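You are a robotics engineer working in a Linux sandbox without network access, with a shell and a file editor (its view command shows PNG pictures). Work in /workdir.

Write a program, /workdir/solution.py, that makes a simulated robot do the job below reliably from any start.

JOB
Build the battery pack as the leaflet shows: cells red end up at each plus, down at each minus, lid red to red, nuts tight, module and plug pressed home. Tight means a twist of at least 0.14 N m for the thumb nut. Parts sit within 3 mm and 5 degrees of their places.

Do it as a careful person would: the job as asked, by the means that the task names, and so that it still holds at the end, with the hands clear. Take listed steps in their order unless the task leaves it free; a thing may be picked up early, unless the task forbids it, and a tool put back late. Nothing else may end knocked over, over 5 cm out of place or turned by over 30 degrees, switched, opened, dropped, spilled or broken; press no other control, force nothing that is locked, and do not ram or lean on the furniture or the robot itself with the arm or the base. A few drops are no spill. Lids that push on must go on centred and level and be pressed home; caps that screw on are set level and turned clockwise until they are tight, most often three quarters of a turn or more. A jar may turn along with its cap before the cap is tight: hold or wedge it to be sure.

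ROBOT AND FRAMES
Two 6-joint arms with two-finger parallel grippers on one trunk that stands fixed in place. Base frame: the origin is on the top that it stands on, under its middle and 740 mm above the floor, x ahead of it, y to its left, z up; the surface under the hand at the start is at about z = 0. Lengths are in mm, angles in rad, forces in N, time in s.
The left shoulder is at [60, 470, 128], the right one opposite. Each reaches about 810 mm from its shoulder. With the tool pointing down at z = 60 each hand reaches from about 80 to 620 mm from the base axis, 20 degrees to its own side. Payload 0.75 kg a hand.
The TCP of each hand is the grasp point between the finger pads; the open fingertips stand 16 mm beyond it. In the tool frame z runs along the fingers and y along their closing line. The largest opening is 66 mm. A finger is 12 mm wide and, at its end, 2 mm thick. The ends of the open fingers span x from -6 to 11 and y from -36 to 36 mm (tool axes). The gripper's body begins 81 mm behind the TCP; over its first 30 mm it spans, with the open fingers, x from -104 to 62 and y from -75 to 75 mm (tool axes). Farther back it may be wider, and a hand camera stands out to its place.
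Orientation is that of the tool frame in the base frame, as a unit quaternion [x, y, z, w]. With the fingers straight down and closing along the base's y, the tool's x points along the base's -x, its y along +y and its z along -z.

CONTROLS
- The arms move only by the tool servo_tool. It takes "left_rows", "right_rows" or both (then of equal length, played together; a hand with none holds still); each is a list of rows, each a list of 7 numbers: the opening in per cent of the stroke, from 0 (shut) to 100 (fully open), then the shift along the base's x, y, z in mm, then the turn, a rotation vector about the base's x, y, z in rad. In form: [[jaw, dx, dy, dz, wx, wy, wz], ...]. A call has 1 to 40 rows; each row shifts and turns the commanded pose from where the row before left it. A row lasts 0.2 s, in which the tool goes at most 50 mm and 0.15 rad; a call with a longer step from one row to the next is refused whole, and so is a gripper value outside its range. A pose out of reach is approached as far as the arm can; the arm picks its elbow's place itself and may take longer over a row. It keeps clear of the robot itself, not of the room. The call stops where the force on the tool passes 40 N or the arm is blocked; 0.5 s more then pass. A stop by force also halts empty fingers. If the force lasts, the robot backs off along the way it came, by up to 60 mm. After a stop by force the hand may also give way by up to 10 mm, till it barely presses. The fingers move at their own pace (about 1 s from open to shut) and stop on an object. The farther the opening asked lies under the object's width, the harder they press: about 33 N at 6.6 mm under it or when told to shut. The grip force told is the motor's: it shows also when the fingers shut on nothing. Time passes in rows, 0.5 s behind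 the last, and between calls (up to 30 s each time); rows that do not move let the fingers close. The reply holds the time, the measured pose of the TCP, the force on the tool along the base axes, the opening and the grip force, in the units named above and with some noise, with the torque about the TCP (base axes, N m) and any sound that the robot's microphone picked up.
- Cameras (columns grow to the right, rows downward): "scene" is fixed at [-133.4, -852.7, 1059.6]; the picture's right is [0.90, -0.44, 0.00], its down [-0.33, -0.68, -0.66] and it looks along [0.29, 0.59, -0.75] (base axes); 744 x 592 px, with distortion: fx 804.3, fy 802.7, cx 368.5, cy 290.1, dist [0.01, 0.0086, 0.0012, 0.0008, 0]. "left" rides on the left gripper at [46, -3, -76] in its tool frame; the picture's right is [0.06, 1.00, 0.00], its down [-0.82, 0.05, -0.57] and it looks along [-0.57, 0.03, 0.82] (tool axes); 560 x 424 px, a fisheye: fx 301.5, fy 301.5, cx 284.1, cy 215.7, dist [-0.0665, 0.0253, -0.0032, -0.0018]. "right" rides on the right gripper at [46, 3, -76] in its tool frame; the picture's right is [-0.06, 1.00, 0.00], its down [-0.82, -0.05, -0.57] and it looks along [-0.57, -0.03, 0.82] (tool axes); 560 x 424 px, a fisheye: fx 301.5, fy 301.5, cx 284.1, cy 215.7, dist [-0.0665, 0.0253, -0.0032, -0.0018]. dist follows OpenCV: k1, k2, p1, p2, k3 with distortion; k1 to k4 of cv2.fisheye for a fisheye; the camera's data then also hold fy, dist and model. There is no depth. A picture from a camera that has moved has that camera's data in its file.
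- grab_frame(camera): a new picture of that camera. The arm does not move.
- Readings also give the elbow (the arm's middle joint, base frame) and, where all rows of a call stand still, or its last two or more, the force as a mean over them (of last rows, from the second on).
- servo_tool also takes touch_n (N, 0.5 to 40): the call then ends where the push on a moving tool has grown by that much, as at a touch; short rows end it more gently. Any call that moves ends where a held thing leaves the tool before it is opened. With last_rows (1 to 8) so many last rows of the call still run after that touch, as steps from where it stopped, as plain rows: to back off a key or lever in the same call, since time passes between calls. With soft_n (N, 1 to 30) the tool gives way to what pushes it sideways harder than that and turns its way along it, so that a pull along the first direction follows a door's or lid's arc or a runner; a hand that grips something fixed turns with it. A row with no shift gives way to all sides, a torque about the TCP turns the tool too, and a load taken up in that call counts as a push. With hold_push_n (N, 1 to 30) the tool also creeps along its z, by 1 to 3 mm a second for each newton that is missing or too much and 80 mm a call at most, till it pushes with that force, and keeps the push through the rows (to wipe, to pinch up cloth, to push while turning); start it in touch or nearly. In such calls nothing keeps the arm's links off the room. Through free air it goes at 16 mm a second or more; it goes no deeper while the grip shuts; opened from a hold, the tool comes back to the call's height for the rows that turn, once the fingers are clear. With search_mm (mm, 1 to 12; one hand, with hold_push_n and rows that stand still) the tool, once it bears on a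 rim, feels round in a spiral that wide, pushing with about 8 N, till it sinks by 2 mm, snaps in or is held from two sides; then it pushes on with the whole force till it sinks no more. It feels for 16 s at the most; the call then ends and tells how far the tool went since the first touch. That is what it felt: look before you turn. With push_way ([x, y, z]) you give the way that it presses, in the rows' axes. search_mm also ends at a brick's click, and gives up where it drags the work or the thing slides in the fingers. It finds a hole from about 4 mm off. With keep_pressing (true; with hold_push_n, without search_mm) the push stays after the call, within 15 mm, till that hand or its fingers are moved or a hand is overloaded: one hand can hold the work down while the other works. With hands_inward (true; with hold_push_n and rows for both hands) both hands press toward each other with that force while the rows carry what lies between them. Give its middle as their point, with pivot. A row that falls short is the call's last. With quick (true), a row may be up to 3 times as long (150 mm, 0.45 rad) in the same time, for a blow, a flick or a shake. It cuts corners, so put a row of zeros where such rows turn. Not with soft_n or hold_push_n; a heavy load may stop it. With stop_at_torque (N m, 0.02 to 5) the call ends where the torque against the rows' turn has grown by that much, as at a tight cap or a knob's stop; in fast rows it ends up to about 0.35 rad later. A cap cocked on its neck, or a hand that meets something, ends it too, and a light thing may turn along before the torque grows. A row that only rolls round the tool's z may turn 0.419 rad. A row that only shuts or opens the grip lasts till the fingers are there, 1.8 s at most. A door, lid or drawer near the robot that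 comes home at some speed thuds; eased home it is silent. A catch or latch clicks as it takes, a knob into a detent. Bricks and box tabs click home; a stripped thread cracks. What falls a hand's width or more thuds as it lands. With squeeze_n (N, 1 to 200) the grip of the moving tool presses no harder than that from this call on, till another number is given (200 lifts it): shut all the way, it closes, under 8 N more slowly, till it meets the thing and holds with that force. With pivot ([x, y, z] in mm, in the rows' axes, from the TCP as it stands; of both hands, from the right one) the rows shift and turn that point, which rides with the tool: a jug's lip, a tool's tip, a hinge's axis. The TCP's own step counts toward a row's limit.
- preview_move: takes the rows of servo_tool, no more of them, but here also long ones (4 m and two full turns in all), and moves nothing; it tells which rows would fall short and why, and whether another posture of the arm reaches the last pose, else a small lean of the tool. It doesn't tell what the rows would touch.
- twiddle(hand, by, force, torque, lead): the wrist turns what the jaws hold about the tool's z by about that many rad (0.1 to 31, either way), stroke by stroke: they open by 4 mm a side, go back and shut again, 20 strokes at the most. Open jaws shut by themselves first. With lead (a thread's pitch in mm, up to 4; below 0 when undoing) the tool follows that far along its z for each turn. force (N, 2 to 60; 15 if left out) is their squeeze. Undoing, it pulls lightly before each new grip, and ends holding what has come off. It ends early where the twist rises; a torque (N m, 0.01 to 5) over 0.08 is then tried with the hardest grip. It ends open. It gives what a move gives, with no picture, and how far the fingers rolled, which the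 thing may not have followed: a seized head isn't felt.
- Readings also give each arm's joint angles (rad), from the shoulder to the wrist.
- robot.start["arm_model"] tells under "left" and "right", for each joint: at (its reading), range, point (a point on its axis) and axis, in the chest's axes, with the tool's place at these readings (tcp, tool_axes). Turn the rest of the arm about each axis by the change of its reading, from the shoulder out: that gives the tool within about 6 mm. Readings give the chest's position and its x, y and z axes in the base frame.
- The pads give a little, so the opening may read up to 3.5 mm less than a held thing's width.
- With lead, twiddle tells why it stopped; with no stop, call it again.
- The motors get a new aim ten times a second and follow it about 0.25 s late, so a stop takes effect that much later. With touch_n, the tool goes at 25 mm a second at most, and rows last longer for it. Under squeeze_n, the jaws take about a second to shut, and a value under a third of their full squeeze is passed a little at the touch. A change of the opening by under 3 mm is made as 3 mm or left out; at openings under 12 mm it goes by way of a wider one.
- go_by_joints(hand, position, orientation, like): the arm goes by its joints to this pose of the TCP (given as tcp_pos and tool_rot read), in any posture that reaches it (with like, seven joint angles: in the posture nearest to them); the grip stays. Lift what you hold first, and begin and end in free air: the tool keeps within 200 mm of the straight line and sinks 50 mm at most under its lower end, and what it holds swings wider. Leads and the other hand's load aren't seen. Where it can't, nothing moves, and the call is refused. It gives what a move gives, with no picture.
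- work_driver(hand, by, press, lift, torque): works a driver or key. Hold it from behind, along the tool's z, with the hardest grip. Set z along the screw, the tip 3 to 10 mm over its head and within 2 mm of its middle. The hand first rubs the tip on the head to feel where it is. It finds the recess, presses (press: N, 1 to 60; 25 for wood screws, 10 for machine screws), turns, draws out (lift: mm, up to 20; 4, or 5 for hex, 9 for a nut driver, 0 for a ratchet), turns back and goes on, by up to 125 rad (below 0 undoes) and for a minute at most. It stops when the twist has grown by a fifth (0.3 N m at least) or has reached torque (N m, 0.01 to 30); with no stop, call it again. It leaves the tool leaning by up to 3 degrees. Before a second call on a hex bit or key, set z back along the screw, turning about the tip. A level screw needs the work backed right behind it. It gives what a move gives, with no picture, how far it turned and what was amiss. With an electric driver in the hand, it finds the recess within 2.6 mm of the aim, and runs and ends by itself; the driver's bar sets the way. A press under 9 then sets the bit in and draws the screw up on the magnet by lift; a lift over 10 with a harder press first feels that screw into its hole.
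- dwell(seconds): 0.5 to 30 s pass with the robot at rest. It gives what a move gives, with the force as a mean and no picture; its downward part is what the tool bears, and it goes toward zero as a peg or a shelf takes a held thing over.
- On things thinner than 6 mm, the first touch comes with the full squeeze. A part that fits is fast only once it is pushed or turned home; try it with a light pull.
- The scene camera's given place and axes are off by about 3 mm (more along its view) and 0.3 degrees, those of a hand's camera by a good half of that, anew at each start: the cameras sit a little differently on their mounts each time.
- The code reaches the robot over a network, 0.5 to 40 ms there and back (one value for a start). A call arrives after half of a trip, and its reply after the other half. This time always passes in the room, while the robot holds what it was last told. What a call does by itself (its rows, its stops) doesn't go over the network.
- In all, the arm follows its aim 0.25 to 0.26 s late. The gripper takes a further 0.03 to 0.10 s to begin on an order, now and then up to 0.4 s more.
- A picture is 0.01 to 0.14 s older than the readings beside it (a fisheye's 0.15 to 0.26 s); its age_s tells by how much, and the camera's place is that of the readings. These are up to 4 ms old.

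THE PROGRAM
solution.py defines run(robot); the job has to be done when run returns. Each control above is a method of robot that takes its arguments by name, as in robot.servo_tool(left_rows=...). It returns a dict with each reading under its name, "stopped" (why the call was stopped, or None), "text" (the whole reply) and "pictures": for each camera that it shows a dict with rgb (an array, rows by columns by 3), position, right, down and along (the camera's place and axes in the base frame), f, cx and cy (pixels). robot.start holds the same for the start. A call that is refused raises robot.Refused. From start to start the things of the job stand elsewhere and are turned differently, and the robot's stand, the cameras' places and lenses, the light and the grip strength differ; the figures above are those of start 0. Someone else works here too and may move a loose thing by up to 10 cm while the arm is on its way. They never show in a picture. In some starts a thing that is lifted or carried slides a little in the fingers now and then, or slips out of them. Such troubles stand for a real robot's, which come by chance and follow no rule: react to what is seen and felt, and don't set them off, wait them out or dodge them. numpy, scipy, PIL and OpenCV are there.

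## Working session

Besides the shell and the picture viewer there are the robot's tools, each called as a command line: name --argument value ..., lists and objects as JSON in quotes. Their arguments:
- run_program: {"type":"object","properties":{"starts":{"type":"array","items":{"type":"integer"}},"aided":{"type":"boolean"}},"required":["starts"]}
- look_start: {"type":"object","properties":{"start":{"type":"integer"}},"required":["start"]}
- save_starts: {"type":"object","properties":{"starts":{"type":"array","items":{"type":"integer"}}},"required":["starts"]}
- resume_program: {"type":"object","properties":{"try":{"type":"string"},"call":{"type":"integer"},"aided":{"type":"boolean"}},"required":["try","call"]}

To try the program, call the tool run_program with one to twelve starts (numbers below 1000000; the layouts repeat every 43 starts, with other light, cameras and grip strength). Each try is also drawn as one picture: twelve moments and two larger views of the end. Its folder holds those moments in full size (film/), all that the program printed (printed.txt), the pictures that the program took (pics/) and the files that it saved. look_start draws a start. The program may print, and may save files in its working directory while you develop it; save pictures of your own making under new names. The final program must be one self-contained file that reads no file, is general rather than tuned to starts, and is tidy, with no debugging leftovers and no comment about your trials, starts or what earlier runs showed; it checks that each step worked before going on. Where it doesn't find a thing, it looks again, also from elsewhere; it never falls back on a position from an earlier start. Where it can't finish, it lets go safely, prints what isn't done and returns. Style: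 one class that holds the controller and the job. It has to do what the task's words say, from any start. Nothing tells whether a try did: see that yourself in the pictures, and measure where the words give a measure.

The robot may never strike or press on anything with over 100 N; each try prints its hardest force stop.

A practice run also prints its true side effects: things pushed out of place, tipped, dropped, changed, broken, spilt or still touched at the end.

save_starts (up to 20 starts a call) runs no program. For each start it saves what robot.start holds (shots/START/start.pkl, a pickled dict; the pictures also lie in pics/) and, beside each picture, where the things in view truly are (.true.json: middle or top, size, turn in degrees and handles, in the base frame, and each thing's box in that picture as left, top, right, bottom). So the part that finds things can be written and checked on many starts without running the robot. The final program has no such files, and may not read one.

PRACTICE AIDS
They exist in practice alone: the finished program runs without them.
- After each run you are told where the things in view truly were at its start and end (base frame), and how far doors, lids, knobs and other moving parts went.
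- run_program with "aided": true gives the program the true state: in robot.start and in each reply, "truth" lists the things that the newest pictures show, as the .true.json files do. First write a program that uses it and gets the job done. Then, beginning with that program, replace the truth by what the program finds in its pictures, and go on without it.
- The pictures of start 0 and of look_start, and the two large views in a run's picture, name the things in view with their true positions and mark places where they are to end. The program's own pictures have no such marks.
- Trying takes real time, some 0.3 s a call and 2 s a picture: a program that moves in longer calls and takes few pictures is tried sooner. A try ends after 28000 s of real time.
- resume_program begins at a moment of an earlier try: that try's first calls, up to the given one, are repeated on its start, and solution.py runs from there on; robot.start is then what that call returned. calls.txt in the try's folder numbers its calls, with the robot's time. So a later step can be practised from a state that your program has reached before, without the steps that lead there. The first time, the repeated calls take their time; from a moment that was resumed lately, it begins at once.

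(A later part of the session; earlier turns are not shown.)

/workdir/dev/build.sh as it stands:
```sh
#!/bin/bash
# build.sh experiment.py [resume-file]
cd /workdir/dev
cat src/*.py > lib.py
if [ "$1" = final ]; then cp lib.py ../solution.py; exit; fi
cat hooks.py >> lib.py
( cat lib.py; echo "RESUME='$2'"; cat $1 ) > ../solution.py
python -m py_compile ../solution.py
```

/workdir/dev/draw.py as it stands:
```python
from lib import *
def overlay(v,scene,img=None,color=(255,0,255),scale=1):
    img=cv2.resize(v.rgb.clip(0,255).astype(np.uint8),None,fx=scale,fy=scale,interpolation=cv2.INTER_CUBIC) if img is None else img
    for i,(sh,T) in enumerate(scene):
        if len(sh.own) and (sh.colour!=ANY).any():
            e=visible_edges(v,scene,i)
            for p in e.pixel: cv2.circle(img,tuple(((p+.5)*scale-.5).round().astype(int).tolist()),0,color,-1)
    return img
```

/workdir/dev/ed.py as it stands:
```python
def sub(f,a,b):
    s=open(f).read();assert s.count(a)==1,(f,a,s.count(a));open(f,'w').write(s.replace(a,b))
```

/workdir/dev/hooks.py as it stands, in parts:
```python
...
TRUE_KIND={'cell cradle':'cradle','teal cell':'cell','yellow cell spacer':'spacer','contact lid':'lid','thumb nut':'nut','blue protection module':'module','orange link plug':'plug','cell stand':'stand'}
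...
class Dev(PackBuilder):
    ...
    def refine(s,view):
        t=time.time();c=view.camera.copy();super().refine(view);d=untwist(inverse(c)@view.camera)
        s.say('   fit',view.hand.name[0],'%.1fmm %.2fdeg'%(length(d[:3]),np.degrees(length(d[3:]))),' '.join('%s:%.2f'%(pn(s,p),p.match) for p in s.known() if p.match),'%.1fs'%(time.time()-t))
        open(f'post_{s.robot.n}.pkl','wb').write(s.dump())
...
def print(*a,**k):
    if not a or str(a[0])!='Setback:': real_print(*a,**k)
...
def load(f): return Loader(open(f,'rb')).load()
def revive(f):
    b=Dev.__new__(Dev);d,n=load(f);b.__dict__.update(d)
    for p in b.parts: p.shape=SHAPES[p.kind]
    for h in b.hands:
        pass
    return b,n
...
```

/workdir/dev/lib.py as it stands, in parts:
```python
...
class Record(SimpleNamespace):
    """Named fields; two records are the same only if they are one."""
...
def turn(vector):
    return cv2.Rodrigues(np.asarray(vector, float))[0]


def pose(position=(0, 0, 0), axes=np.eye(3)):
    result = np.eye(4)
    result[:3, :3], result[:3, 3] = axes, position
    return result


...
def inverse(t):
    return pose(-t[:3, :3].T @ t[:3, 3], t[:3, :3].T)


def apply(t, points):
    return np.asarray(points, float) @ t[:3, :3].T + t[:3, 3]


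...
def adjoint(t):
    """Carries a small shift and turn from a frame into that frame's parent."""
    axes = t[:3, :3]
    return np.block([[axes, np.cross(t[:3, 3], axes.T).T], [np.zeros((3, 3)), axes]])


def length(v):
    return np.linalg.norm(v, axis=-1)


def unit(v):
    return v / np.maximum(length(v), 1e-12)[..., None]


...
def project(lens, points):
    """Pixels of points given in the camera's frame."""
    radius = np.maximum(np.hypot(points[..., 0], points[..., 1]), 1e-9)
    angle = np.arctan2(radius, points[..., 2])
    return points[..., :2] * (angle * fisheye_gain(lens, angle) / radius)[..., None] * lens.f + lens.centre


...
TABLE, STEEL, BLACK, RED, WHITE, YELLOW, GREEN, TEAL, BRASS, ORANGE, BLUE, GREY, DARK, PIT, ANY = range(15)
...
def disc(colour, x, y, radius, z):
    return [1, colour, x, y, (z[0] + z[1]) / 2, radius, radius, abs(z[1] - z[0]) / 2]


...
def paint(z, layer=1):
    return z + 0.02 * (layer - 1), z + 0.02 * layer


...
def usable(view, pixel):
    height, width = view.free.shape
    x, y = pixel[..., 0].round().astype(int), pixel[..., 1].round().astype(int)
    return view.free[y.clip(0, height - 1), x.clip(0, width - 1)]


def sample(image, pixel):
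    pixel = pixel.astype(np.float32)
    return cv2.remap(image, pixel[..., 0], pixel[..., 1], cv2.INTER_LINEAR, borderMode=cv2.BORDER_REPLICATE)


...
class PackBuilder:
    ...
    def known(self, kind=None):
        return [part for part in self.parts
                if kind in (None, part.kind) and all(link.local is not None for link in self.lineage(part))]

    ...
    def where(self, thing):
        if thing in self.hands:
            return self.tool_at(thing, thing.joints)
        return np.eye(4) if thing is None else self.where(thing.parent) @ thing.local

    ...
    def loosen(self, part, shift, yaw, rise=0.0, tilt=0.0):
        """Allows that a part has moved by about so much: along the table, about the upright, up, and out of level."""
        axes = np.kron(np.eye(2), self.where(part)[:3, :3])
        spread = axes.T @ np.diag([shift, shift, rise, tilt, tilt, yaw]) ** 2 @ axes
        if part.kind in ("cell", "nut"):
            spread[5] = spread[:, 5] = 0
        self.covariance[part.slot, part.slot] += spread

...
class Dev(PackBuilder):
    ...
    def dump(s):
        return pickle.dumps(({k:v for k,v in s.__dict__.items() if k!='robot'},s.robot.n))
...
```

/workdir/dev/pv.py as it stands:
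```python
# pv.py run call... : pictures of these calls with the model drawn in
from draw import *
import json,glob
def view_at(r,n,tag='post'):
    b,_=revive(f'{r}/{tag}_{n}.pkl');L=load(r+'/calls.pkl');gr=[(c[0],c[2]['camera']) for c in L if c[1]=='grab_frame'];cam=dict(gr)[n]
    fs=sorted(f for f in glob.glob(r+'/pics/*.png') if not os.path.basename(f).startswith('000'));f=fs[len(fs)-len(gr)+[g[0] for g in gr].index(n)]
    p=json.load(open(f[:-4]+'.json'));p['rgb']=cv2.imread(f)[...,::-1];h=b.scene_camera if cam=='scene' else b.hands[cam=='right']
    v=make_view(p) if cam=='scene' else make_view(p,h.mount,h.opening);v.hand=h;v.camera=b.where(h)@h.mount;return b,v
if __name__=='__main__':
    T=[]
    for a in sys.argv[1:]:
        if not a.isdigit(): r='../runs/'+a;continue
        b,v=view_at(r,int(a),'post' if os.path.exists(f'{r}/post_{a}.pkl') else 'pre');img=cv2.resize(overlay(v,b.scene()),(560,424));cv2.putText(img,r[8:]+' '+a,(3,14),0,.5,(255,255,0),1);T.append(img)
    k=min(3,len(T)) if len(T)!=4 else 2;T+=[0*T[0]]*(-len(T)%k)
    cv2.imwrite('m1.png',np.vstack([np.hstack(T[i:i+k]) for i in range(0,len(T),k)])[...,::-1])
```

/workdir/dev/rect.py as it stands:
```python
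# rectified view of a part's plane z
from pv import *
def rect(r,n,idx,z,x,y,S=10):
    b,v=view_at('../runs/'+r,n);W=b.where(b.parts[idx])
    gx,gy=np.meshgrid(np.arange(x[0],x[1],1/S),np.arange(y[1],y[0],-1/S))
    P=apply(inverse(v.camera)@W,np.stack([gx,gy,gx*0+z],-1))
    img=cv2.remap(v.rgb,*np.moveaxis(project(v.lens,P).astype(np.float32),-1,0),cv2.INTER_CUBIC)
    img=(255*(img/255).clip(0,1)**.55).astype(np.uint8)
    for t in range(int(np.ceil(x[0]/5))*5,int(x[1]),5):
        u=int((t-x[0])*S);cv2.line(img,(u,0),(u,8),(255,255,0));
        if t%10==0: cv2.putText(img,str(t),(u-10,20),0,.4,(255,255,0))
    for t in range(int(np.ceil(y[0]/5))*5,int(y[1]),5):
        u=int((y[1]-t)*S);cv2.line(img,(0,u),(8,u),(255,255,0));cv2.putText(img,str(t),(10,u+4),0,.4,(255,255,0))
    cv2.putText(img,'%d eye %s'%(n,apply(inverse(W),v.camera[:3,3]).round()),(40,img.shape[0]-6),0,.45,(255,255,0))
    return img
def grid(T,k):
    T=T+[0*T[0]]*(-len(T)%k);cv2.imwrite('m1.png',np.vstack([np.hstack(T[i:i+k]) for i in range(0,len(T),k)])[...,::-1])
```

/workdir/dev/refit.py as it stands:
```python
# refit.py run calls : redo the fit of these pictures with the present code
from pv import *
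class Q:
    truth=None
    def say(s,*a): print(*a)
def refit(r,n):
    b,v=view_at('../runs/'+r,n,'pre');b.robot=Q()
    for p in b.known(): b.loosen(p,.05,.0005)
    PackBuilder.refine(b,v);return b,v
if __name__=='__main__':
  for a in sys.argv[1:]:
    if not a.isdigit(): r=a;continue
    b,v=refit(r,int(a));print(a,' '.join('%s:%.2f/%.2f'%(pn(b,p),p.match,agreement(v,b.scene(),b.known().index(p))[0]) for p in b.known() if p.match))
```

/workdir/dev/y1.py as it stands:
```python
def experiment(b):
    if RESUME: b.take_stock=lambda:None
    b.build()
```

View /workdir/dev/m1.png

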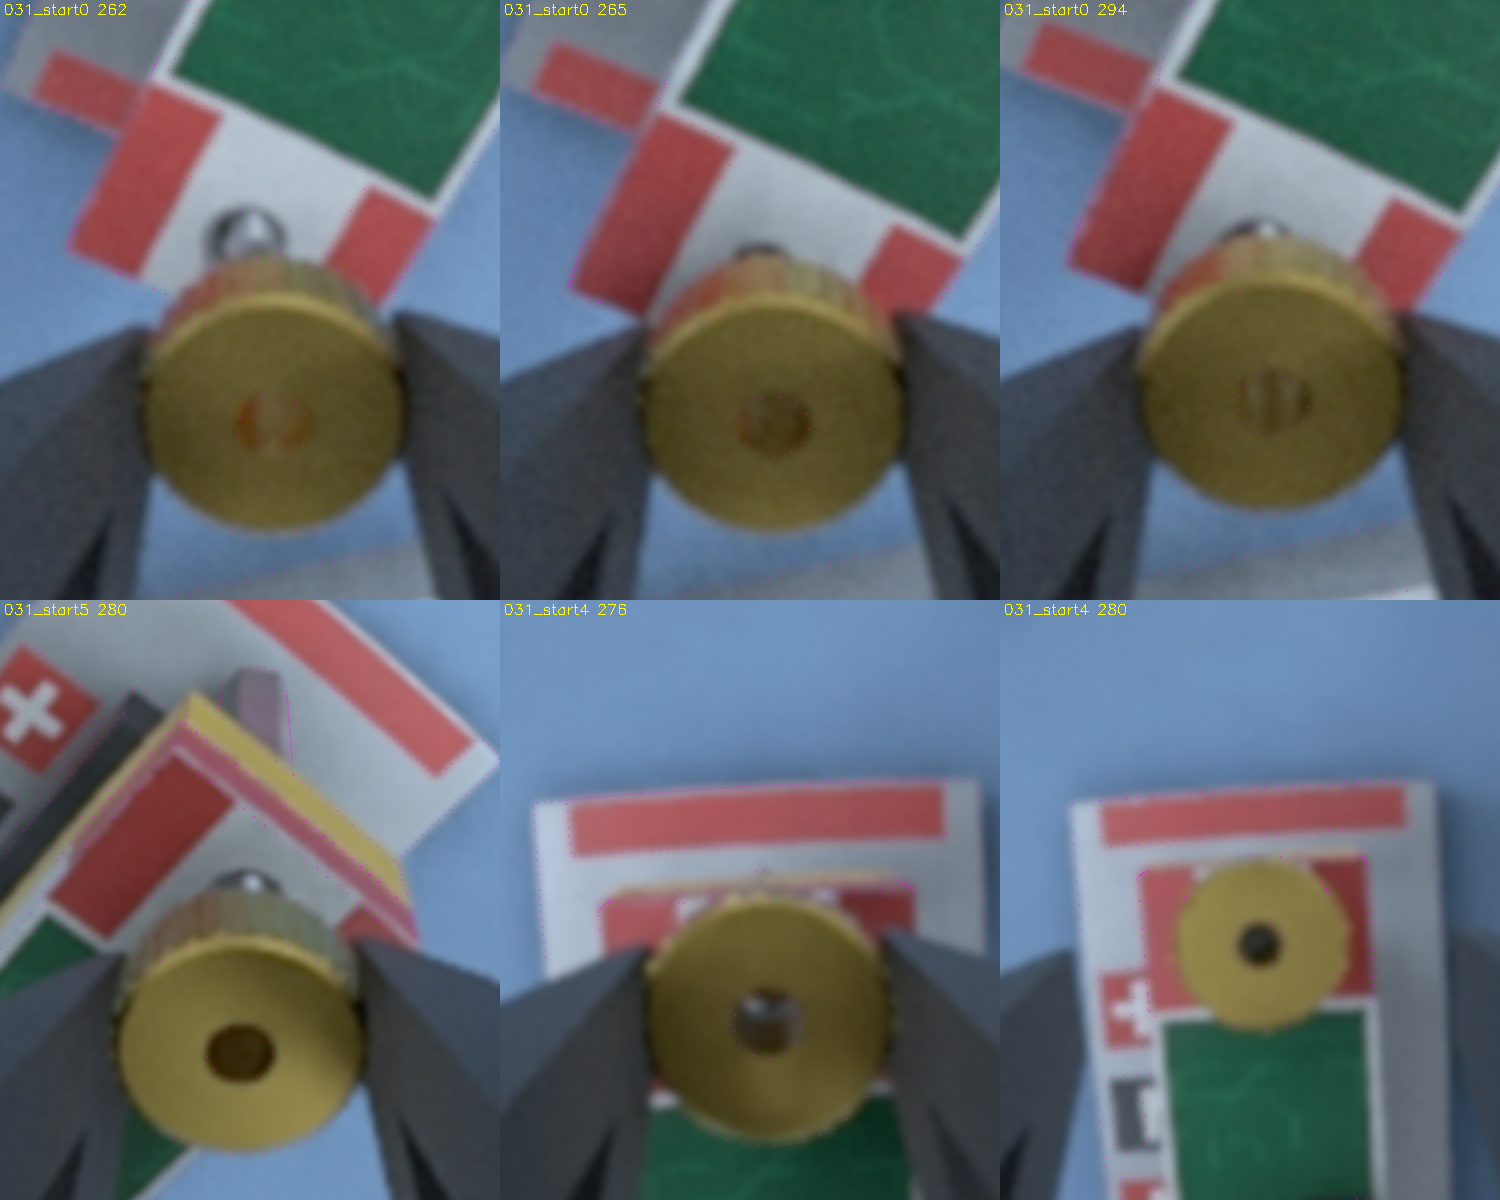

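```bash
cd /workdir/dev; export OMP_NUM_THREADS=1; cat > nutp.py <<'EOF'
# nutp.py runs... : true and estimated place of nut against its stud round each release
from pv import *
import re
for r in sorted(sum([glob.glob('../runs/'+a+'*') for a in sys.argv[1:]],[])):
    if not os.path.exists(r+'/calls.pkl'): continue
    L=load(r+'/calls.pkl');log=open(r+'/log.txt').read().split('\n');step=''
    for l in log:
        if 'checkpoint' in l: step=l
        if ' lower True' in l and 'nut' in step:
            n=int(l.split()[0]);b,_=revive(f'{r}/post_{n}.pkl');h=[h for h in b.hands if h.held][0];c=h.held
            if h.leg.seat.parent is None: continue
            e=inverse(b.where(b.cradle))@b.where(c);stud=np.array([79.1*np.sign(e[0,3]),0,0])
            out=[r[8:],n,'est',(e[:3,3]-stud).round(1),'tilt %.1f'%np.degrees(np.arccos(e[2,2]))]
            for k,name,_,rep in L:
                if n<=k<=n+4 and name=='grab_frame':
                    T=rep.get('truth',[]);cr=[t for t in T if 'cradle' in t['name']];nu=[t for t in T if 'nut' in t['name']]
                    if cr and nu:
                        t=min(nu,key=lambda t:length(np.array(t['centre'])-b.where(c)[:3,3]))
                        out+=['|',(turn(-Z*np.radians(cr[0]['yaw']))@(np.array(t['centre'])-cr[0]['centre'])*[1,1,0]-stud)[:2].round(1),t['foot_top_z'],t['tilt']]
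            print(*out,'FELL' if any('thud' in x and n<=int(x.split()[0])<=n+4 for x in log if x[:1].isdigit()) else '')
EOF
python nutp.py 031 026; python - <<'EOF'
import json,glob
f=sorted(glob.glob('/workdir/runs/031_start0/pics/*.true.json'))
print(len(f))
import pickle
from pv import *
L=load('../runs/031_start0/calls.pkl')
for n,name,k,rep in L:
    if n==265: print([t for t in rep['truth'] if 'nut' in t['name'] or 'cradle' in t['name']])
EOF
```

```text
031_start0 265 est [-1.  -0.5 91.6] tilt 0.6 | [-1.3 -0.6] [90.0, 108.0] 6 | [-23.7  -9.8] [-2.0, 26.0] 150 FELL
031_start0 294 est [-1.7 -0.5 91.7] tilt 1.1 | [-1.3 -0.6] [90.0, 108.0] 6 | [-23.7  -9.8] [-2.0, 26.0] 150 FELL
031_start0 319 est [-1.5 -0.9 91.2] tilt 0.8 | [-2.6 -2.2] [83.0, 116.0] 56 | [-23.7  -9.8] [-2.0, 26.0] 150 
031_start1 314 est [ 0.6  0.8 91.9] tilt 1.1 | [1.  0.1] [90.0, 106.0] 0 | [1.  0.1] [90.0, 106.0] 0 
031_start1 429 est [-0.5  1.1 92.3] tilt 0.2 | [-0.1 -0.4] [90.0, 106.0] 0 | [-0.1 -0.4] [90.0, 106.0] 0 
031_start3 304 est [ 0.5  1.2 91.6] tilt 1.3 | [-0.3  0.2] [90.0, 106.0] 0 | [-0.3  0.2] [90.0, 106.0] 0 
031_start3 445 est [-0.   0.6 92.1] tilt 0.7 | [-0.7  0. ] [90.0, 106.0] 0 | [-0.7  0. ] [90.0, 106.0] 0 
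031_start4 276 est [-0.5  0.2 92.4] tilt 0.8 | [ 0.1 -1. ] [90.0, 106.0] 0 | [ 0.1 -1. ] [90.0, 106.0] 0 
031_start4 401 est [ 0.5  0.1 91.1] tilt 0.5 | [-0.1 -0.4] [90.0, 106.0] 0 | [-0.1 -0.4] [90.0, 106.0] 0 
031_start5 280 est [ 1.7  0.9 92.4] tilt 1.5 | [2.9 1.2] [90.0, 107.0] 2 | [ 141.4 -207.5] [0.0, 16.0] 0 FELL
031_start6 315 est [ 1.4  2.9 92.5] tilt 0.9 | [1.8 4.2] [90.0, 107.0] 1 | [  86.9 -288.7] [0.0, 16.0] 0 FELL
031_start6 353 est [-1.4 -1.1 91.1] tilt 5.4 | [0.3 0.4] [90.0, 106.0] 0 | [0.3 0.4] [90.0, 106.0] 0 
031_start6 472 est [-0.8 -0.2 88.7] tilt 0.3 | [-2.9  2.8] [97.0, 127.0] 88 | [-5.1 52.5] [-1.0, 22.0] 90 FELL
0
[{'name': 'cell cradle', 'centre': [189.0, -117.0, 45.0], 'size': [196.0, 72.0, 91.0], 'yaw': -142.0, 'tilt': 0, 'foot_top_z': [0.0, 91.0]}, {'name': 'thumb nut', 'centre': [352.0, -140.0, 8.0], 'size': [21.0, 21.0, 16.0], 'yaw': -102.0, 'tilt': 0, 'foot_top_z': [0.0, 16.0]}, {'name': 'thumb nut', 'centre': [252.0, -67.0, 99.0], 'size': [21.0, 21.0, 16.0], 'yaw': 108.0, 'tilt': 6, 'foot_top_z': [90.0, 108.0]}]
```

```bash
cd /workdir/dev; export OMP_NUM_THREADS=1; cat > tilt.py <<'EOF'
# tilt.py kind runs... : estimated and true tilt of held parts
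from pv import *
for r in sorted(sum([glob.glob('../runs/'+a+'*') for a in sys.argv[2:]],[])):
    if not os.path.exists(r+'/calls.pkl'): continue
    out=[];last=None
    for n,name,k,rep in load(r+'/calls.pkl'):
        if name=='grab_frame' and os.path.exists(f'{r}/post_{n}.pkl'):
            b,_=revive(f'{r}/post_{n}.pkl')
            for h in b.hands:
                c=h.held
                if c and c.kind==sys.argv[1] and k['camera']==h.name:
                    T=[t for t in rep.get('truth',[]) if TRUE_KIND.get(t['name'])==c.kind]
                    if not T: continue
                    t=min(T,key=lambda t:length(np.array(t['centre'])-b.where(c)[:3,3]));w=b.where(c);H=b.where(h)
                    way=unit(np.cross(H[:3,1],Z));z=w[:3,2]*np.sign(w[2,2]);inh=c.local[:3,2]
                    if last is None or n-last>12: out.append('\n  ')
                    last=n;out.append('%d:(%.1f,%.1f)[%.1f]t%d'%(n,np.degrees(z@way),np.degrees(z@np.cross(Z,way)),np.degrees(np.arctan2(inh[0],-inh[2])),t['tilt']))
    print(r[8:],*out)
EOF
python tilt.py nut 031; cat edg.py; python edg.py 031_start0 258 262 031_start1 303 031_start5 274
```

```text
031_start0 
   258:(2.4,-0.5)[-1.3]t1 260:(0.9,0.0)[-2.5]t2 262:(1.8,-0.3)[-4.6]t3 265:(-0.6,0.1)[-4.6]t6 
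   286:(2.2,-0.2)[-1.8]t1 288:(1.0,-0.2)[-3.0]t2 290:(2.3,0.0)[-5.1]t3 294:(-1.0,-0.5)[-5.2]t6 
   311:(3.8,-0.3)[11.4]t51 313:(-0.4,0.0)[11.3]t56 315:(-0.0,0.0)[11.2]t56 319:(-0.8,0.0)[11.2]t56
031_start1 
   306:(0.2,0.6)[0.6]t1 308:(-0.1,0.2)[0.6]t0 310:(5.3,0.1)[-4.8]t0 314:(1.1,-0.0)[-6.7]t0 
   421:(0.3,-0.3)[-0.5]t0 424:(0.6,-0.9)[-0.6]t0 426:(4.2,-0.4)[-4.4]t1 429:(-0.1,0.1)[-4.8]t0
031_start10
031_start3 
   294:(0.0,-0.0)[0.1]t0 296:(-0.1,0.1)[0.0]t0 298:(4.3,-0.2)[-4.1]t0 304:(1.2,-0.4)[-5.6]t0 
   422:(-0.6,0.0)[0.2]t1 424:(0.2,-0.3)[0.1]t1 426:(0.1,-0.0)[0.0]t1 432:(-0.1,-0.1)[-0.5]t3 436:(5.2,-0.3)[-6.4]t7 438:(2.4,-0.1)[-7.9]t0 445:(-0.8,0.0)[-8.3]t0
031_start4 
   261:(0.3,0.3)[15.2]t0 264:(0.3,-0.2)[14.7]t3 266:(0.6,-0.1)[14.5]t3 272:(-0.3,0.0)[14.4]t1 276:(0.7,-0.1)[14.3]t0 
   393:(-0.4,0.6)[0.7]t2 395:(0.5,-0.0)[0.8]t2 397:(4.9,-0.1)[-3.9]t2 401:(-0.4,-0.2)[-4.1]t0
031_start5 
   270:(1.2,0.1)[-1.0]t1 272:(0.9,-0.3)[-1.6]t1 274:(0.7,0.0)[-2.3]t2 280:(-1.5,0.1)[-2.3]t2
031_start6 
   306:(-0.3,0.1)[1.0]t1 308:(0.0,-0.2)[1.0]t1 310:(-0.0,-0.1)[0.9]t1 315:(-0.9,-0.3)[0.8]t1 
   345:(1.2,0.3)[-1.0]t0 347:(-0.5,0.1)[-0.5]t1 349:(-0.6,-0.2)[-0.3]t1 353:(5.4,-0.3)[-5.5]t0 
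   465:(-5.3,0.0)[20.1]t92 467:(0.0,0.3)[20.3]t88 469:(0.3,-0.3)[20.3]t88 472:(-0.1,0.3)[20.2]t88
031_start7
# edg.py run calls: matched (green) and unmatched (red) edge points after a refit
from refit import *
from rect import grid
T=[];Zm=float(os.environ.get('Z',3))
for a in sys.argv[1:]:
    if not a.isdigit(): r=a;continue
    b,v=refit(r,int(a));img=cv2.resize((255*(v.rgb/255).clip(0,1)**.7).astype(np.uint8),None,fx=Zm,fy=Zm,interpolation=cv2.INTER_CUBIC)
    for p,e in b.edges_in(v,b.known()).items():
        o,w=nearest_edges(v,e,2)
        for q,oo,ww in zip(e.pixel,o,w): cv2.circle(img,tuple(((q+.5)*Zm-.5).round().astype(int).tolist()),1,(0,255,0) if abs(oo)<1 and ww>.1 else (255,160,0) if ww>.1 else (255,0,0),-1)
    img=cv2.getRectSubPix(img,(500,500),(284*Zm,float(os.environ.get('CY',165))*Zm));cv2.putText(img,a+' '+' '.join('%s:%.2f'%(pn(b,p),p.match) for p in b.known() if p.match),(3,14),0,.45,(255,255,0),1);T.append(img)
grid(T,3)Traceback (most recent call last):
  File "/workdir/dev/edg.py", line 7, in <module>
    b,v=refit(r,int(a));img=cv2.resize((255*(v.rgb/255).clip(0,1)**.7).astype(np.uint8),None,fx=Zm,fy=Zm,interpolation=cv2.INTER_CUBIC)
        ~~~~~^^^^^^^^^^
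  File "/workdir/dev/refit.py", line 7, in refit
    b,v=view_at('../runs/'+r,n,'pre');b.robot=Q()
        ~~~~~~~^^^^^^^^^^^^^^^^^^^^^^
  File "/workdir/dev/pv.py", line 5, in view_at
    b,_=revive(f'{r}/{tag}_{n}.pkl');L=load(r+'/calls.pkl');gr=[(c[0],c[2]['camera']) for c in L if c[1]=='grab_frame'];cam=dict(gr)[n]
        ~~~~~~^^^^^^^^^^^^^^^^^^^^^^
  File "/workdir/dev/lib.py", line 1839, in revive
    b=Dev.__new__(Dev);d,n=load(f);b.__dict__.update(d)
                           ~~~~^^^
  File "/workdir/dev/lib.py", line 1837, in load
    def load(f): return Loader(open(f,'rb')).load()
                               ~~~~^^^^^^^^
FileNotFoundError: [Errno 2] No such file or directory: '../runs/031_start1/pre_303.pkl'
```

View /workdir/dev/m1.png

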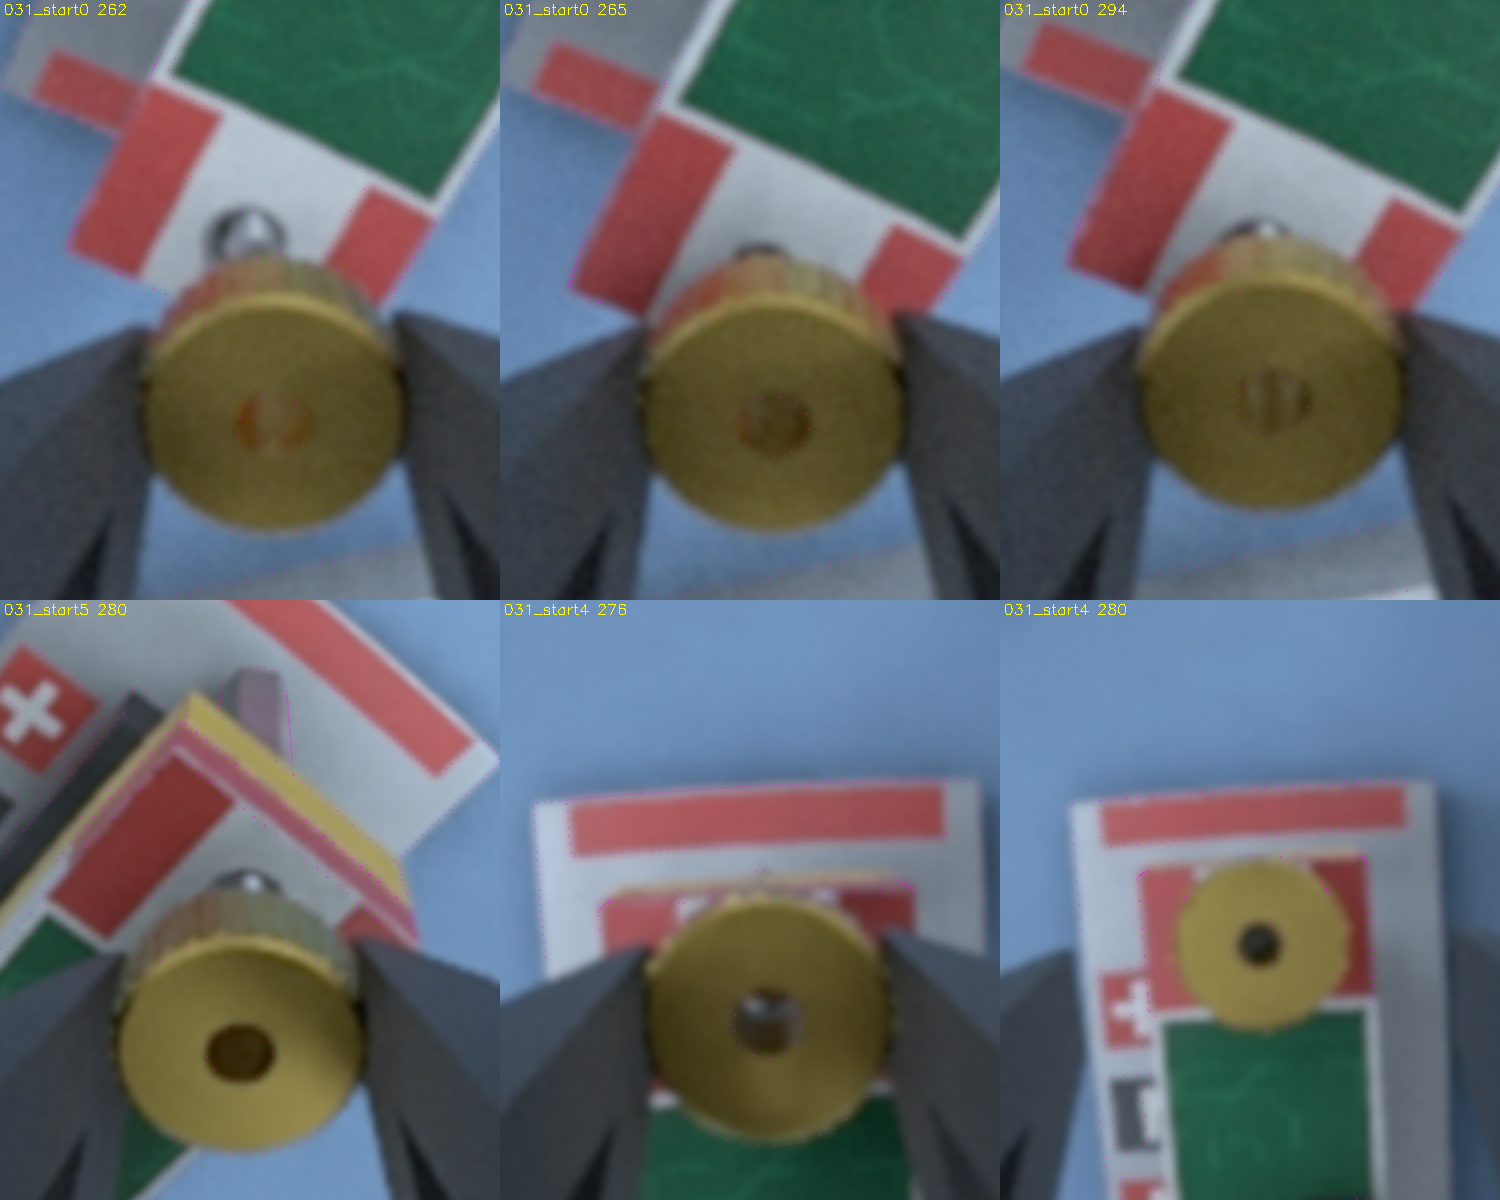

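```bash
cd /workdir/dev; export OMP_NUM_THREADS=1; cat refit.py fitshape.py; Z=5 python edg.py 031_start0 258 262 031_start1 308 310 031_start3 298 031_start4 397
```

```text
# refit.py run calls : redo the fit of these pictures with the present code
from pv import *
class Q:
    truth=None
    def say(s,*a): print(*a)
def refit(r,n):
    b,v=view_at('../runs/'+r,n,'pre');b.robot=Q()
    for p in b.known(): b.loosen(p,.05,.0005)
    PackBuilder.refine(b,v);return b,v
if __name__=='__main__':
  for a in sys.argv[1:]:
    if not a.isdigit(): r=a;continue
    b,v=refit(r,int(a));print(a,' '.join('%s:%.2f/%.2f'%(pn(b,p),p.match,agreement(v,b.scene(),b.known().index(p))[0]) for p in b.known() if p.match))
from rect import *
import lib
from scipy.optimize import least_squares
def fit(make,p0,views,iters=(5,4,3,2,2,2),prior=None):
    """views: list of (view, where); make(p)->solids"""
    p=np.array(p0,float);W=[w.copy() for v,w in views];np_=len(p)
    for reach in iters:
        sh=make_shape(make(p),.7);sh.colour=np.arange(len(sh.colour))%13+1;data=[]
        for (v,_),w in zip(views,W):
            # edges with solid ids
            e=visible_edges(v,[(sh,w)]+getattr(v,'occ',[]),0)
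            d=abs(abs(e.point[:,None]-sh.centre)-sh.half);d=np.sort(d,-1)[...,:2].sum(-1)+10*np.maximum(abs(e.point[:,None]-sh.centre)-sh.half-1e-6,0).sum(-1);own=d.argmin(1)
            at=(e.point-sh.centre[own])/sh.half[own]
            off=np.arange(-reach*4-4,reach*4+5)/4;pix=e.pixel[:,None]+off[:,None]*e.normal[:,None]
            L=sample(v.rgb,pix)**2/128;st=length(L[:,4:]-L[:,:-4]);o=off[2:-2];k=(st*np.exp(-.5*(o/reach)**2)).argmax(1)
            wgt=np.minimum(st[np.arange(len(k)),k]/15,1)*(abs(o[k])<reach)
            data.append((own,at,e.pixel+o[k][:,None]*e.normal,e.normal,wgt))
        def res(x):
            S=np.array(make(x[:np_]),float);out=[(x[:np_]-p0)/(prior if prior is not None else 2)]
            for i,((v,_),w,(own,at,tp,nm,wg)) in enumerate(zip(views,W,data)):
                t=x[np_+6*i:np_+6*i+6];P=S[own,2:5]+S[own,5:8]*at
                out+=[((project(v.lens,apply(inverse(v.camera)@w@twist(t),P))-tp)*nm).sum(1)*wg,t*[.05,.05,.05,3,3,3]]
            return np.concatenate(out)
        r=least_squares(res,np.r_[p,np.zeros(6*len(W))],loss='cauchy',f_scale=reach/4,max_nfev=10);p=r.x[:np_];W=[w@twist(r.x[np_+6*i:np_+6*i+6]) for i,w in enumerate(W)]
        print(p.round(2),np.median(abs(r.fun)).round(3))
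    return p,W
```

View /workdir/dev/m1.png

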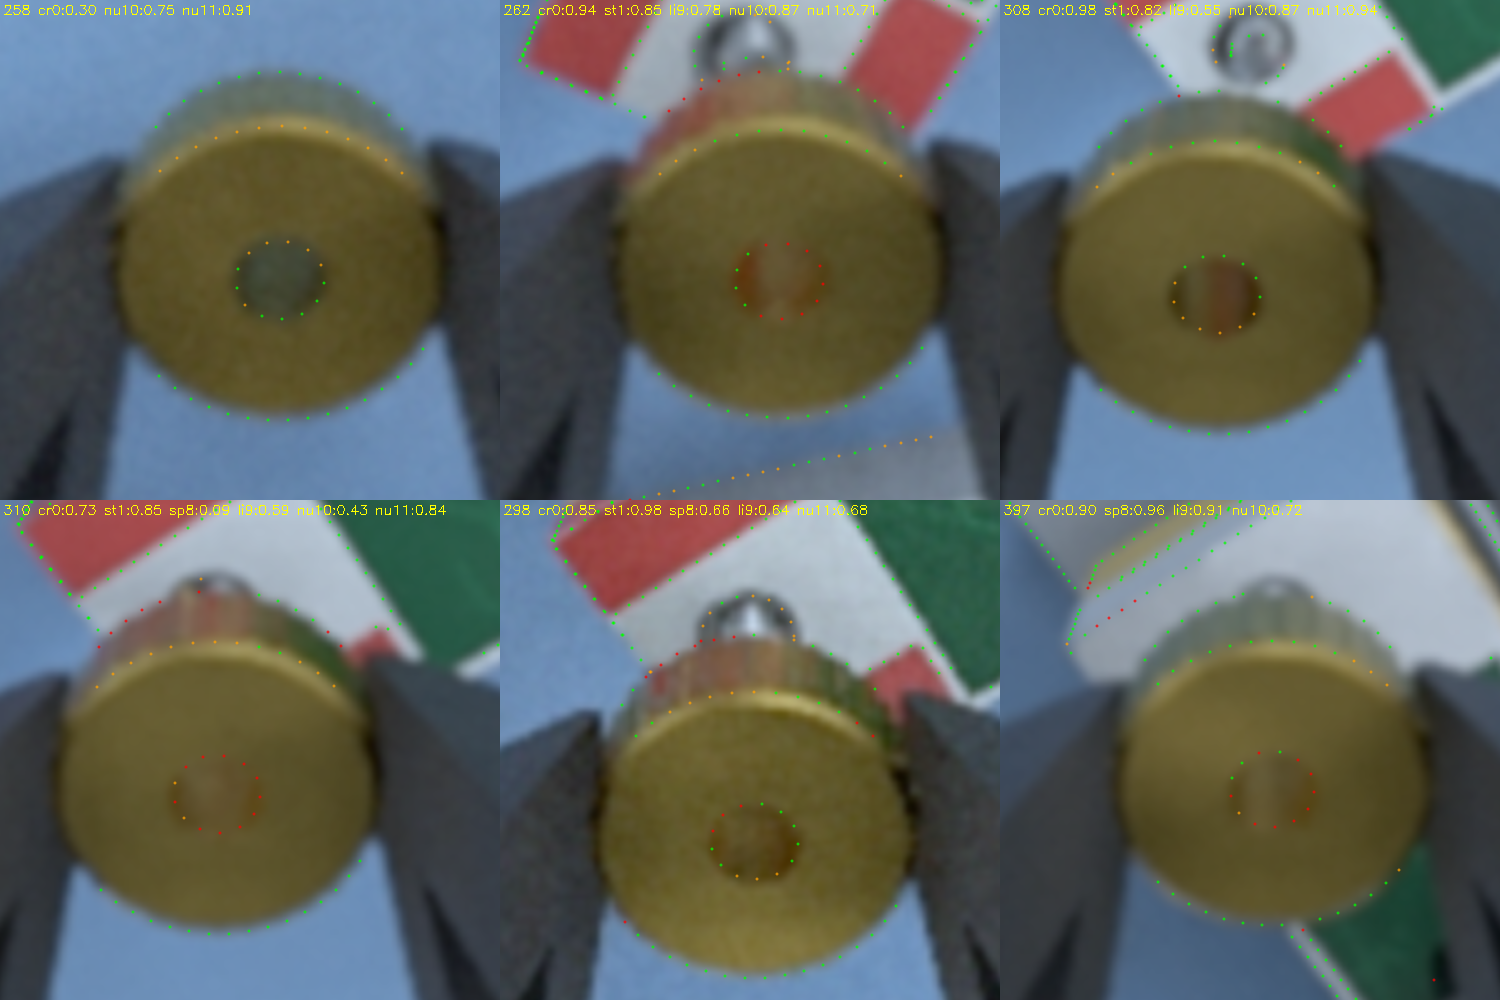

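```bash
cd /workdir/dev; export OMP_NUM_THREADS=1; cat > n1.py <<'EOF'
from pv import *
from scipy.optimize import least_squares
V=[]
for r in sorted(glob.glob('../runs/031*')):
    for n,name,k,rep in load(r+'/calls.pkl'):
        if name=='grab_frame' and k['camera']!='scene' and os.path.exists(f'{r}/post_{n}.pkl') and n>230:
            b,_=revive(f'{r}/post_{n}.pkl');h=b.hands[k['camera']=='right'];C=b.where(h)@h.mount
            for p in b.known('nut'):
                T=[t for t in rep.get('truth',[]) if 'nut' in t['name'] and length(np.array(t['centre'])-b.where(p)[:3,3])<20 and t['tilt']==0]
                if p.parent is None and T and length(b.where(p)[:3,3]-C[:3,3])<165 and (p.match or 0)>.6:
                    b,v=view_at(r,n);V.append((v,b.where(b.parts[[q.slot for q in b.parts].index(p.slot)])))
print(len(V));pickle.dump([(v.rgb,v.free,vars(v.lens),v.camera,w) for v,w in V],open('/tmp/nutviews.pkl','wb'))
EOF
python n1.py; cat > n2.py <<'EOF'
from lib import *
from scipy.optimize import least_squares
V=[(Record(rgb=a,free=f,lens=Record(**l),camera=c),w) for a,f,l,c,w in pickle.load(open('/tmp/nutviews.pkl','rb'))]
# silhouette of stacked circles; radial search for the brass/table border
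def sil(v,w,circles,dirs,c0):
    a=np.linspace(0,2*np.pi,90,endpoint=False)
    P=np.concatenate([np.c_[r*np.cos(a),r*np.sin(a),0*a+z] for r,z in circles]);px=project(v.lens,apply(inverse(v.camera)@w,P))
    k=((px-c0)@dirs.T).argmax(0);return px[k]
A=np.linspace(0,2*np.pi,48,endpoint=False);D=np.c_[np.cos(A),np.sin(A)]
def circ(p): return [(p[0],p[1]),(p[0],p[2]),(p[3],16)]
p=np.array([10,7,15.3,9.3]);W=[w for v,w in V]
for reach in (3,2,2):
    data=[]
    for (v,_),w in zip(V,W):
        px=sil(v,w,circ(p),D,0);off=np.arange(-reach*4-4,reach*4+5)/4;pix=px[:,None]+off[:,None]*D[:,None]
        L=sample(v.rgb,pix)**2/128;L=L[...,2]-.3*L[...,0];st=L[:,4:]-L[:,:-4];k=st.argmax(1);o=off[2:-2][k]
        wg=(st.max(1)>8)*usable(v,px+3*D)*usable(v,px-3*D)*(abs(o)<reach);data.append((px+o[:,None]*D,wg))
    def res(x,fix=None):
        out=[(x[:4]-[10,7,15.3,9.3])/2]
        for i,((v,_),w,(tp,wg)) in enumerate(zip(V,W,data)):
            t=x[4+3*i:7+3*i];out+=[((sil(v,pose(t)@w,circ(x),D,0)-tp)*D).sum(1)*wg,t*[.05,.05,1]]
        return np.concatenate(out)
    r=least_squares(res,np.r_[p,np.zeros(3*len(W))],loss='cauchy',f_scale=.4,max_nfev=6);p=r.x[:4];T=r.x[4:].reshape(-1,3);W=[pose(t)@w for t,w in zip(T,W)]
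    print(p,np.median(abs(r.fun[r.fun!=0])),abs(T).mean(0),T.mean(0))
EOF
time python n2.py
```

```text
Traceback (most recent call last):
  File "/workdir/dev/n1.py", line 9, in <module>
    T=[t for t in rep.get('truth',[]) if 'nut' in t['name'] and length(np.array(t['centre'])-b.where(p)[:3,3])<20 and t['tilt']==0]
                                                                                             ~~~~~~~^^^
  File "/workdir/dev/lib.py", line 904, in where
    return np.eye(4) if thing is None else self.where(thing.parent) @ thing.local
                                           ~~~~~~~~~~^^^^^^^^^^^^^^
  File "/workdir/dev/lib.py", line 904, in where
    return np.eye(4) if thing is None else self.where(thing.parent) @ thing.local
                                                      ^^^^^^^^^^^^
AttributeError: 'Record' object has no attribute 'parent'
Traceback (most recent call last):
  File "/workdir/dev/n2.py", line 3, in <module>
    V=[(Record(rgb=a,free=f,lens=Record(**l),camera=c),w) for a,f,l,c,w in pickle.load(open('/tmp/nutviews.pkl','rb'))]
                                                                                       ~~~~^^^^^^^^^^^^^^^^^^^^^^^^^^
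FileNotFoundError: [Errno 2] No such file or directory: '/tmp/nutviews.pkl'

real	0m0.418s
user	0m0.381s
sys	0m0.023s
```

```bash
cd /workdir/dev; export OMP_NUM_THREADS=1; sed -i 's/b,v=view_at(r,n);V.append.*/V.append((view_at(r,n)[1],b.where(p)))/' n1.py; python n1.py; time python n2.py
```

```text
28
[10.07  6.72 15.47  9.3 ] 0.20831920615724603 [0.12 0.15 0.14] [ 0.06  0.04 -0.  ]
[10.09  6.85 15.41  9.3 ] 0.20083285992140587 [0.15 0.08 0.28] [-0.08 -0.01  0.01]
[10.07  6.94 15.54  9.3 ] 0.2086310513006175 [0.09 0.06 0.1 ] [-0.08 -0.03  0.  ]
real	0m4.102s
user	0m3.868s
sys	0m0.081s
```

```bash
cd /workdir/dev; export OMP_NUM_THREADS=1; cat ed.py; python - <<'EOF'
from ed import sub
sub('20_parts',"nut=[disc(BRASS, 0, 0, 9.85, (6.9, 16)), disc(BRASS, 0, 0, 6.7, (0, 6.9)), disc(ANY, 0, 0, 2.6, paint(16))],",
"nut=[disc(BRASS, 0, 0, 6.7, (0, 6.9)), disc(BRASS, 0, 0, 10.07, (6.9, 15.4)), disc(BRASS, 0, 0, 9.4, (15.4, 16)),\n         disc(ANY, 0, 0, 2.6, paint(16))],")
EOF
./build.sh y1.py; cat > n3.py <<'EOF'
# refit held-nut pictures with a loose nut: tilt and offset against the stud
from refit import *
for r,ns in [('031_start0',[258,260,262,265,286,288,290,294]),('031_start1',[306,308,310,314,421,424,426,429]),('031_start3',[294,296,298,304,426,432,438,445]),('031_start4',[266,276,393,397,401]),('031_start5',[274,280]),('031_start6',[310,315,349,353])]:
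    L={n:rep for n,_,_,rep in load(f'../runs/{r}/calls.pkl')}
    for n in ns:
        b,v=view_at('../runs/'+r,n,'pre');b.robot=Q();p=v.hand.held
        spread = adjoint(inverse(p.local)) @ np.diag([1, 0.05, 1, 0.002, 0.04, 0.002]) * 1.5;spread[5]=0
        b.covariance[p.slot,p.slot]+=spread@spread.T;b.loosen(b.cradle,.5,.005)
        PackBuilder.refine(b,v);PackBuilder.refine(b,v)
        w=b.where(p);H=b.where(v.hand);way=unit(np.cross(H[:3,1],Z));z=w[:3,2]
        t=min([t for t in L[n]['truth'] if 'nut' in t['name']],key=lambda t:length(np.array(t['centre'])-w[:3,3]))
        e=inverse(b.where(b.cradle))@w;e=e[:3,3]-[79.1*np.sign(e[0,3]),0,0]
        print(r,n,'tilt %.1f %.1f'%(np.degrees(z@way),np.degrees(z@np.cross(Z,way))),'true',t['tilt'],t['foot_top_z'],'m %.2f'%p.match,e.round(1))
EOF
python n3.py
```

```text
def sub(f,a,b):
    s=open(f).read();assert s.count(a)==1,(f,a,s.count(a));open(f,'w').write(s.replace(a,b))
031_start0 258 tilt 5.5 -0.7 true 1 [35.0, 51.0] m 0.93 [ 33.5 162.3  35.3]
031_start0 260 tilt 3.3 0.1 true 2 [124.0, 141.0] m 0.93 [  0.7   0.3 125.2]
031_start0 262 tilt 2.2 -0.4 true 3 [98.0, 116.0] m 0.70 [ -1.   -2.  100.5]
031_start0 265 tilt -0.5 0.2 true 6 [90.0, 108.0] m 0.76 [-1.  -0.5 91.6]
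031_start0 286 tilt 5.5 -0.4 true 1 [35.0, 51.0] m 0.92 [-32.5 118.3  34.7]
031_start0 288 tilt 3.5 -0.3 true 2 [125.0, 141.0] m 0.82 [ -1.5   0.7 125.5]
031_start0 290 tilt 2.8 0.0 true 3 [98.0, 115.0] m 0.64 [ 1.8  0.1 99.1]
031_start0 294 tilt -0.7 -0.5 true 6 [90.0, 108.0] m 0.64 [-1.5 -0.4 91.8]
031_start1 306 tilt 5.7 0.4 true 1 [34.0, 51.0] m 0.93 [-87.3 -20.2  34.5]
031_start1 308 tilt 5.3 0.3 true 0 [122.0, 139.0] m 0.87 [ -0.9   2.7 124.2]
031_start1 310 tilt 5.2 0.1 true 0 [98.0, 115.0] m 0.63 [  0.6   0.1 100.5]
031_start1 314 tilt 4.3 0.3 true 0 [90.0, 106.0] m 0.71 [ 0.9  1.5 91.7]
031_start1 421 tilt 5.0 0.1 true 0 [40.0, 56.0] m 0.91 [-10.4  77.5  41.4]
031_start1 424 tilt 5.0 -0.8 true 0 [122.0, 139.0] m 0.85 [  0.1   0.8 125.3]
031_start1 426 tilt 4.8 -0.3 true 1 [98.0, 115.0] m 0.83 [  0.4   2.  101.3]
031_start1 429 tilt 4.2 0.0 true 0 [90.0, 106.0] m 0.91 [-0.4  1.7 92.2]
031_start3 294 tilt 0.1 -0.1 true 0 [40.0, 56.0] m 0.93 [ 39.8 188.6  40.8]
031_start3 296 tilt 0.1 -0.0 true 0 [121.0, 137.0] m 0.91 [  0.6   0.1 123.4]
031_start3 298 tilt 5.2 -0.2 true 0 [98.0, 114.0] m 0.76 [  0.   -0.3 100.5]
031_start3 304 tilt 0.5 -0.3 true 0 [90.0, 106.0] m 0.66 [ 0.6  1.4 91.7]
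031_start3 426 tilt 4.7 -0.3 true 1 [98.0, 114.0] m 0.86 [  1.6  -0.4 100.9]
031_start3 432 tilt 3.2 -0.3 true 3 [96.0, 114.0] m 0.91 [  0.5  -0.3 100.1]
031_start3 438 tilt 0.4 -0.2 true 0 [90.0, 106.0] m 0.92 [-0.   1.2 92.6]
031_start3 445 tilt 0.2 0.1 true 0 [90.0, 106.0] m 0.92 [-0.1  1.1 92.1]
031_start4 266 tilt 4.7 -0.0 true 3 [96.0, 113.0] m 0.80 [-2.4  0.3 98.4]
031_start4 276 tilt 2.8 -0.2 true 0 [90.0, 106.0] m 0.80 [-0.9  0.2 91.2]
031_start4 393 tilt -0.5 0.8 true 2 [37.0, 54.0] m 0.91 [38.2 74.7 38.3]
031_start4 397 tilt 5.9 0.1 true 2 [99.0, 116.0] m 0.71 [  0.9   0.1 100.7]
031_start4 401 tilt -0.3 -0.3 true 0 [90.0, 106.0] m 0.84 [ 0.6  0.  91.1]
031_start5 274 tilt 3.1 0.3 true 2 [99.0, 116.0] m 0.84 [ -1.5  -0.2 101.5]
031_start5 280 tilt 3.6 0.0 true 2 [90.0, 107.0] m 0.80 [ 0.7 -0.1 93.1]
031_start6 310 tilt 0.2 -0.1 true 1 [98.0, 114.0] m 0.91 [ 1.3  0.7 99.8]
031_start6 315 tilt -0.8 -0.2 true 1 [90.0, 107.0] m 0.72 [ 1.4  2.8 92.5]
031_start6 349 tilt -1.1 -0.3 true 1 [99.0, 116.0] m 0.88 [  1.3   2.2 101. ]
031_start6 353 tilt 4.6 -0.1 true 0 [90.0, 106.0] m 0.54 [-1.3 -1.1 91.1]Traceback (most recent call last):
  File "<stdin>", line 2, in <module>
  File "/workdir/dev/ed.py", line 2, in sub
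    s=open(f).read();assert s.count(a)==1,(f,a,s.count(a));open(f,'w').write(s.replace(a,b))
      ~~~~^^^
FileNotFoundError: [Errno 2] No such file or directory: '20_parts'
```

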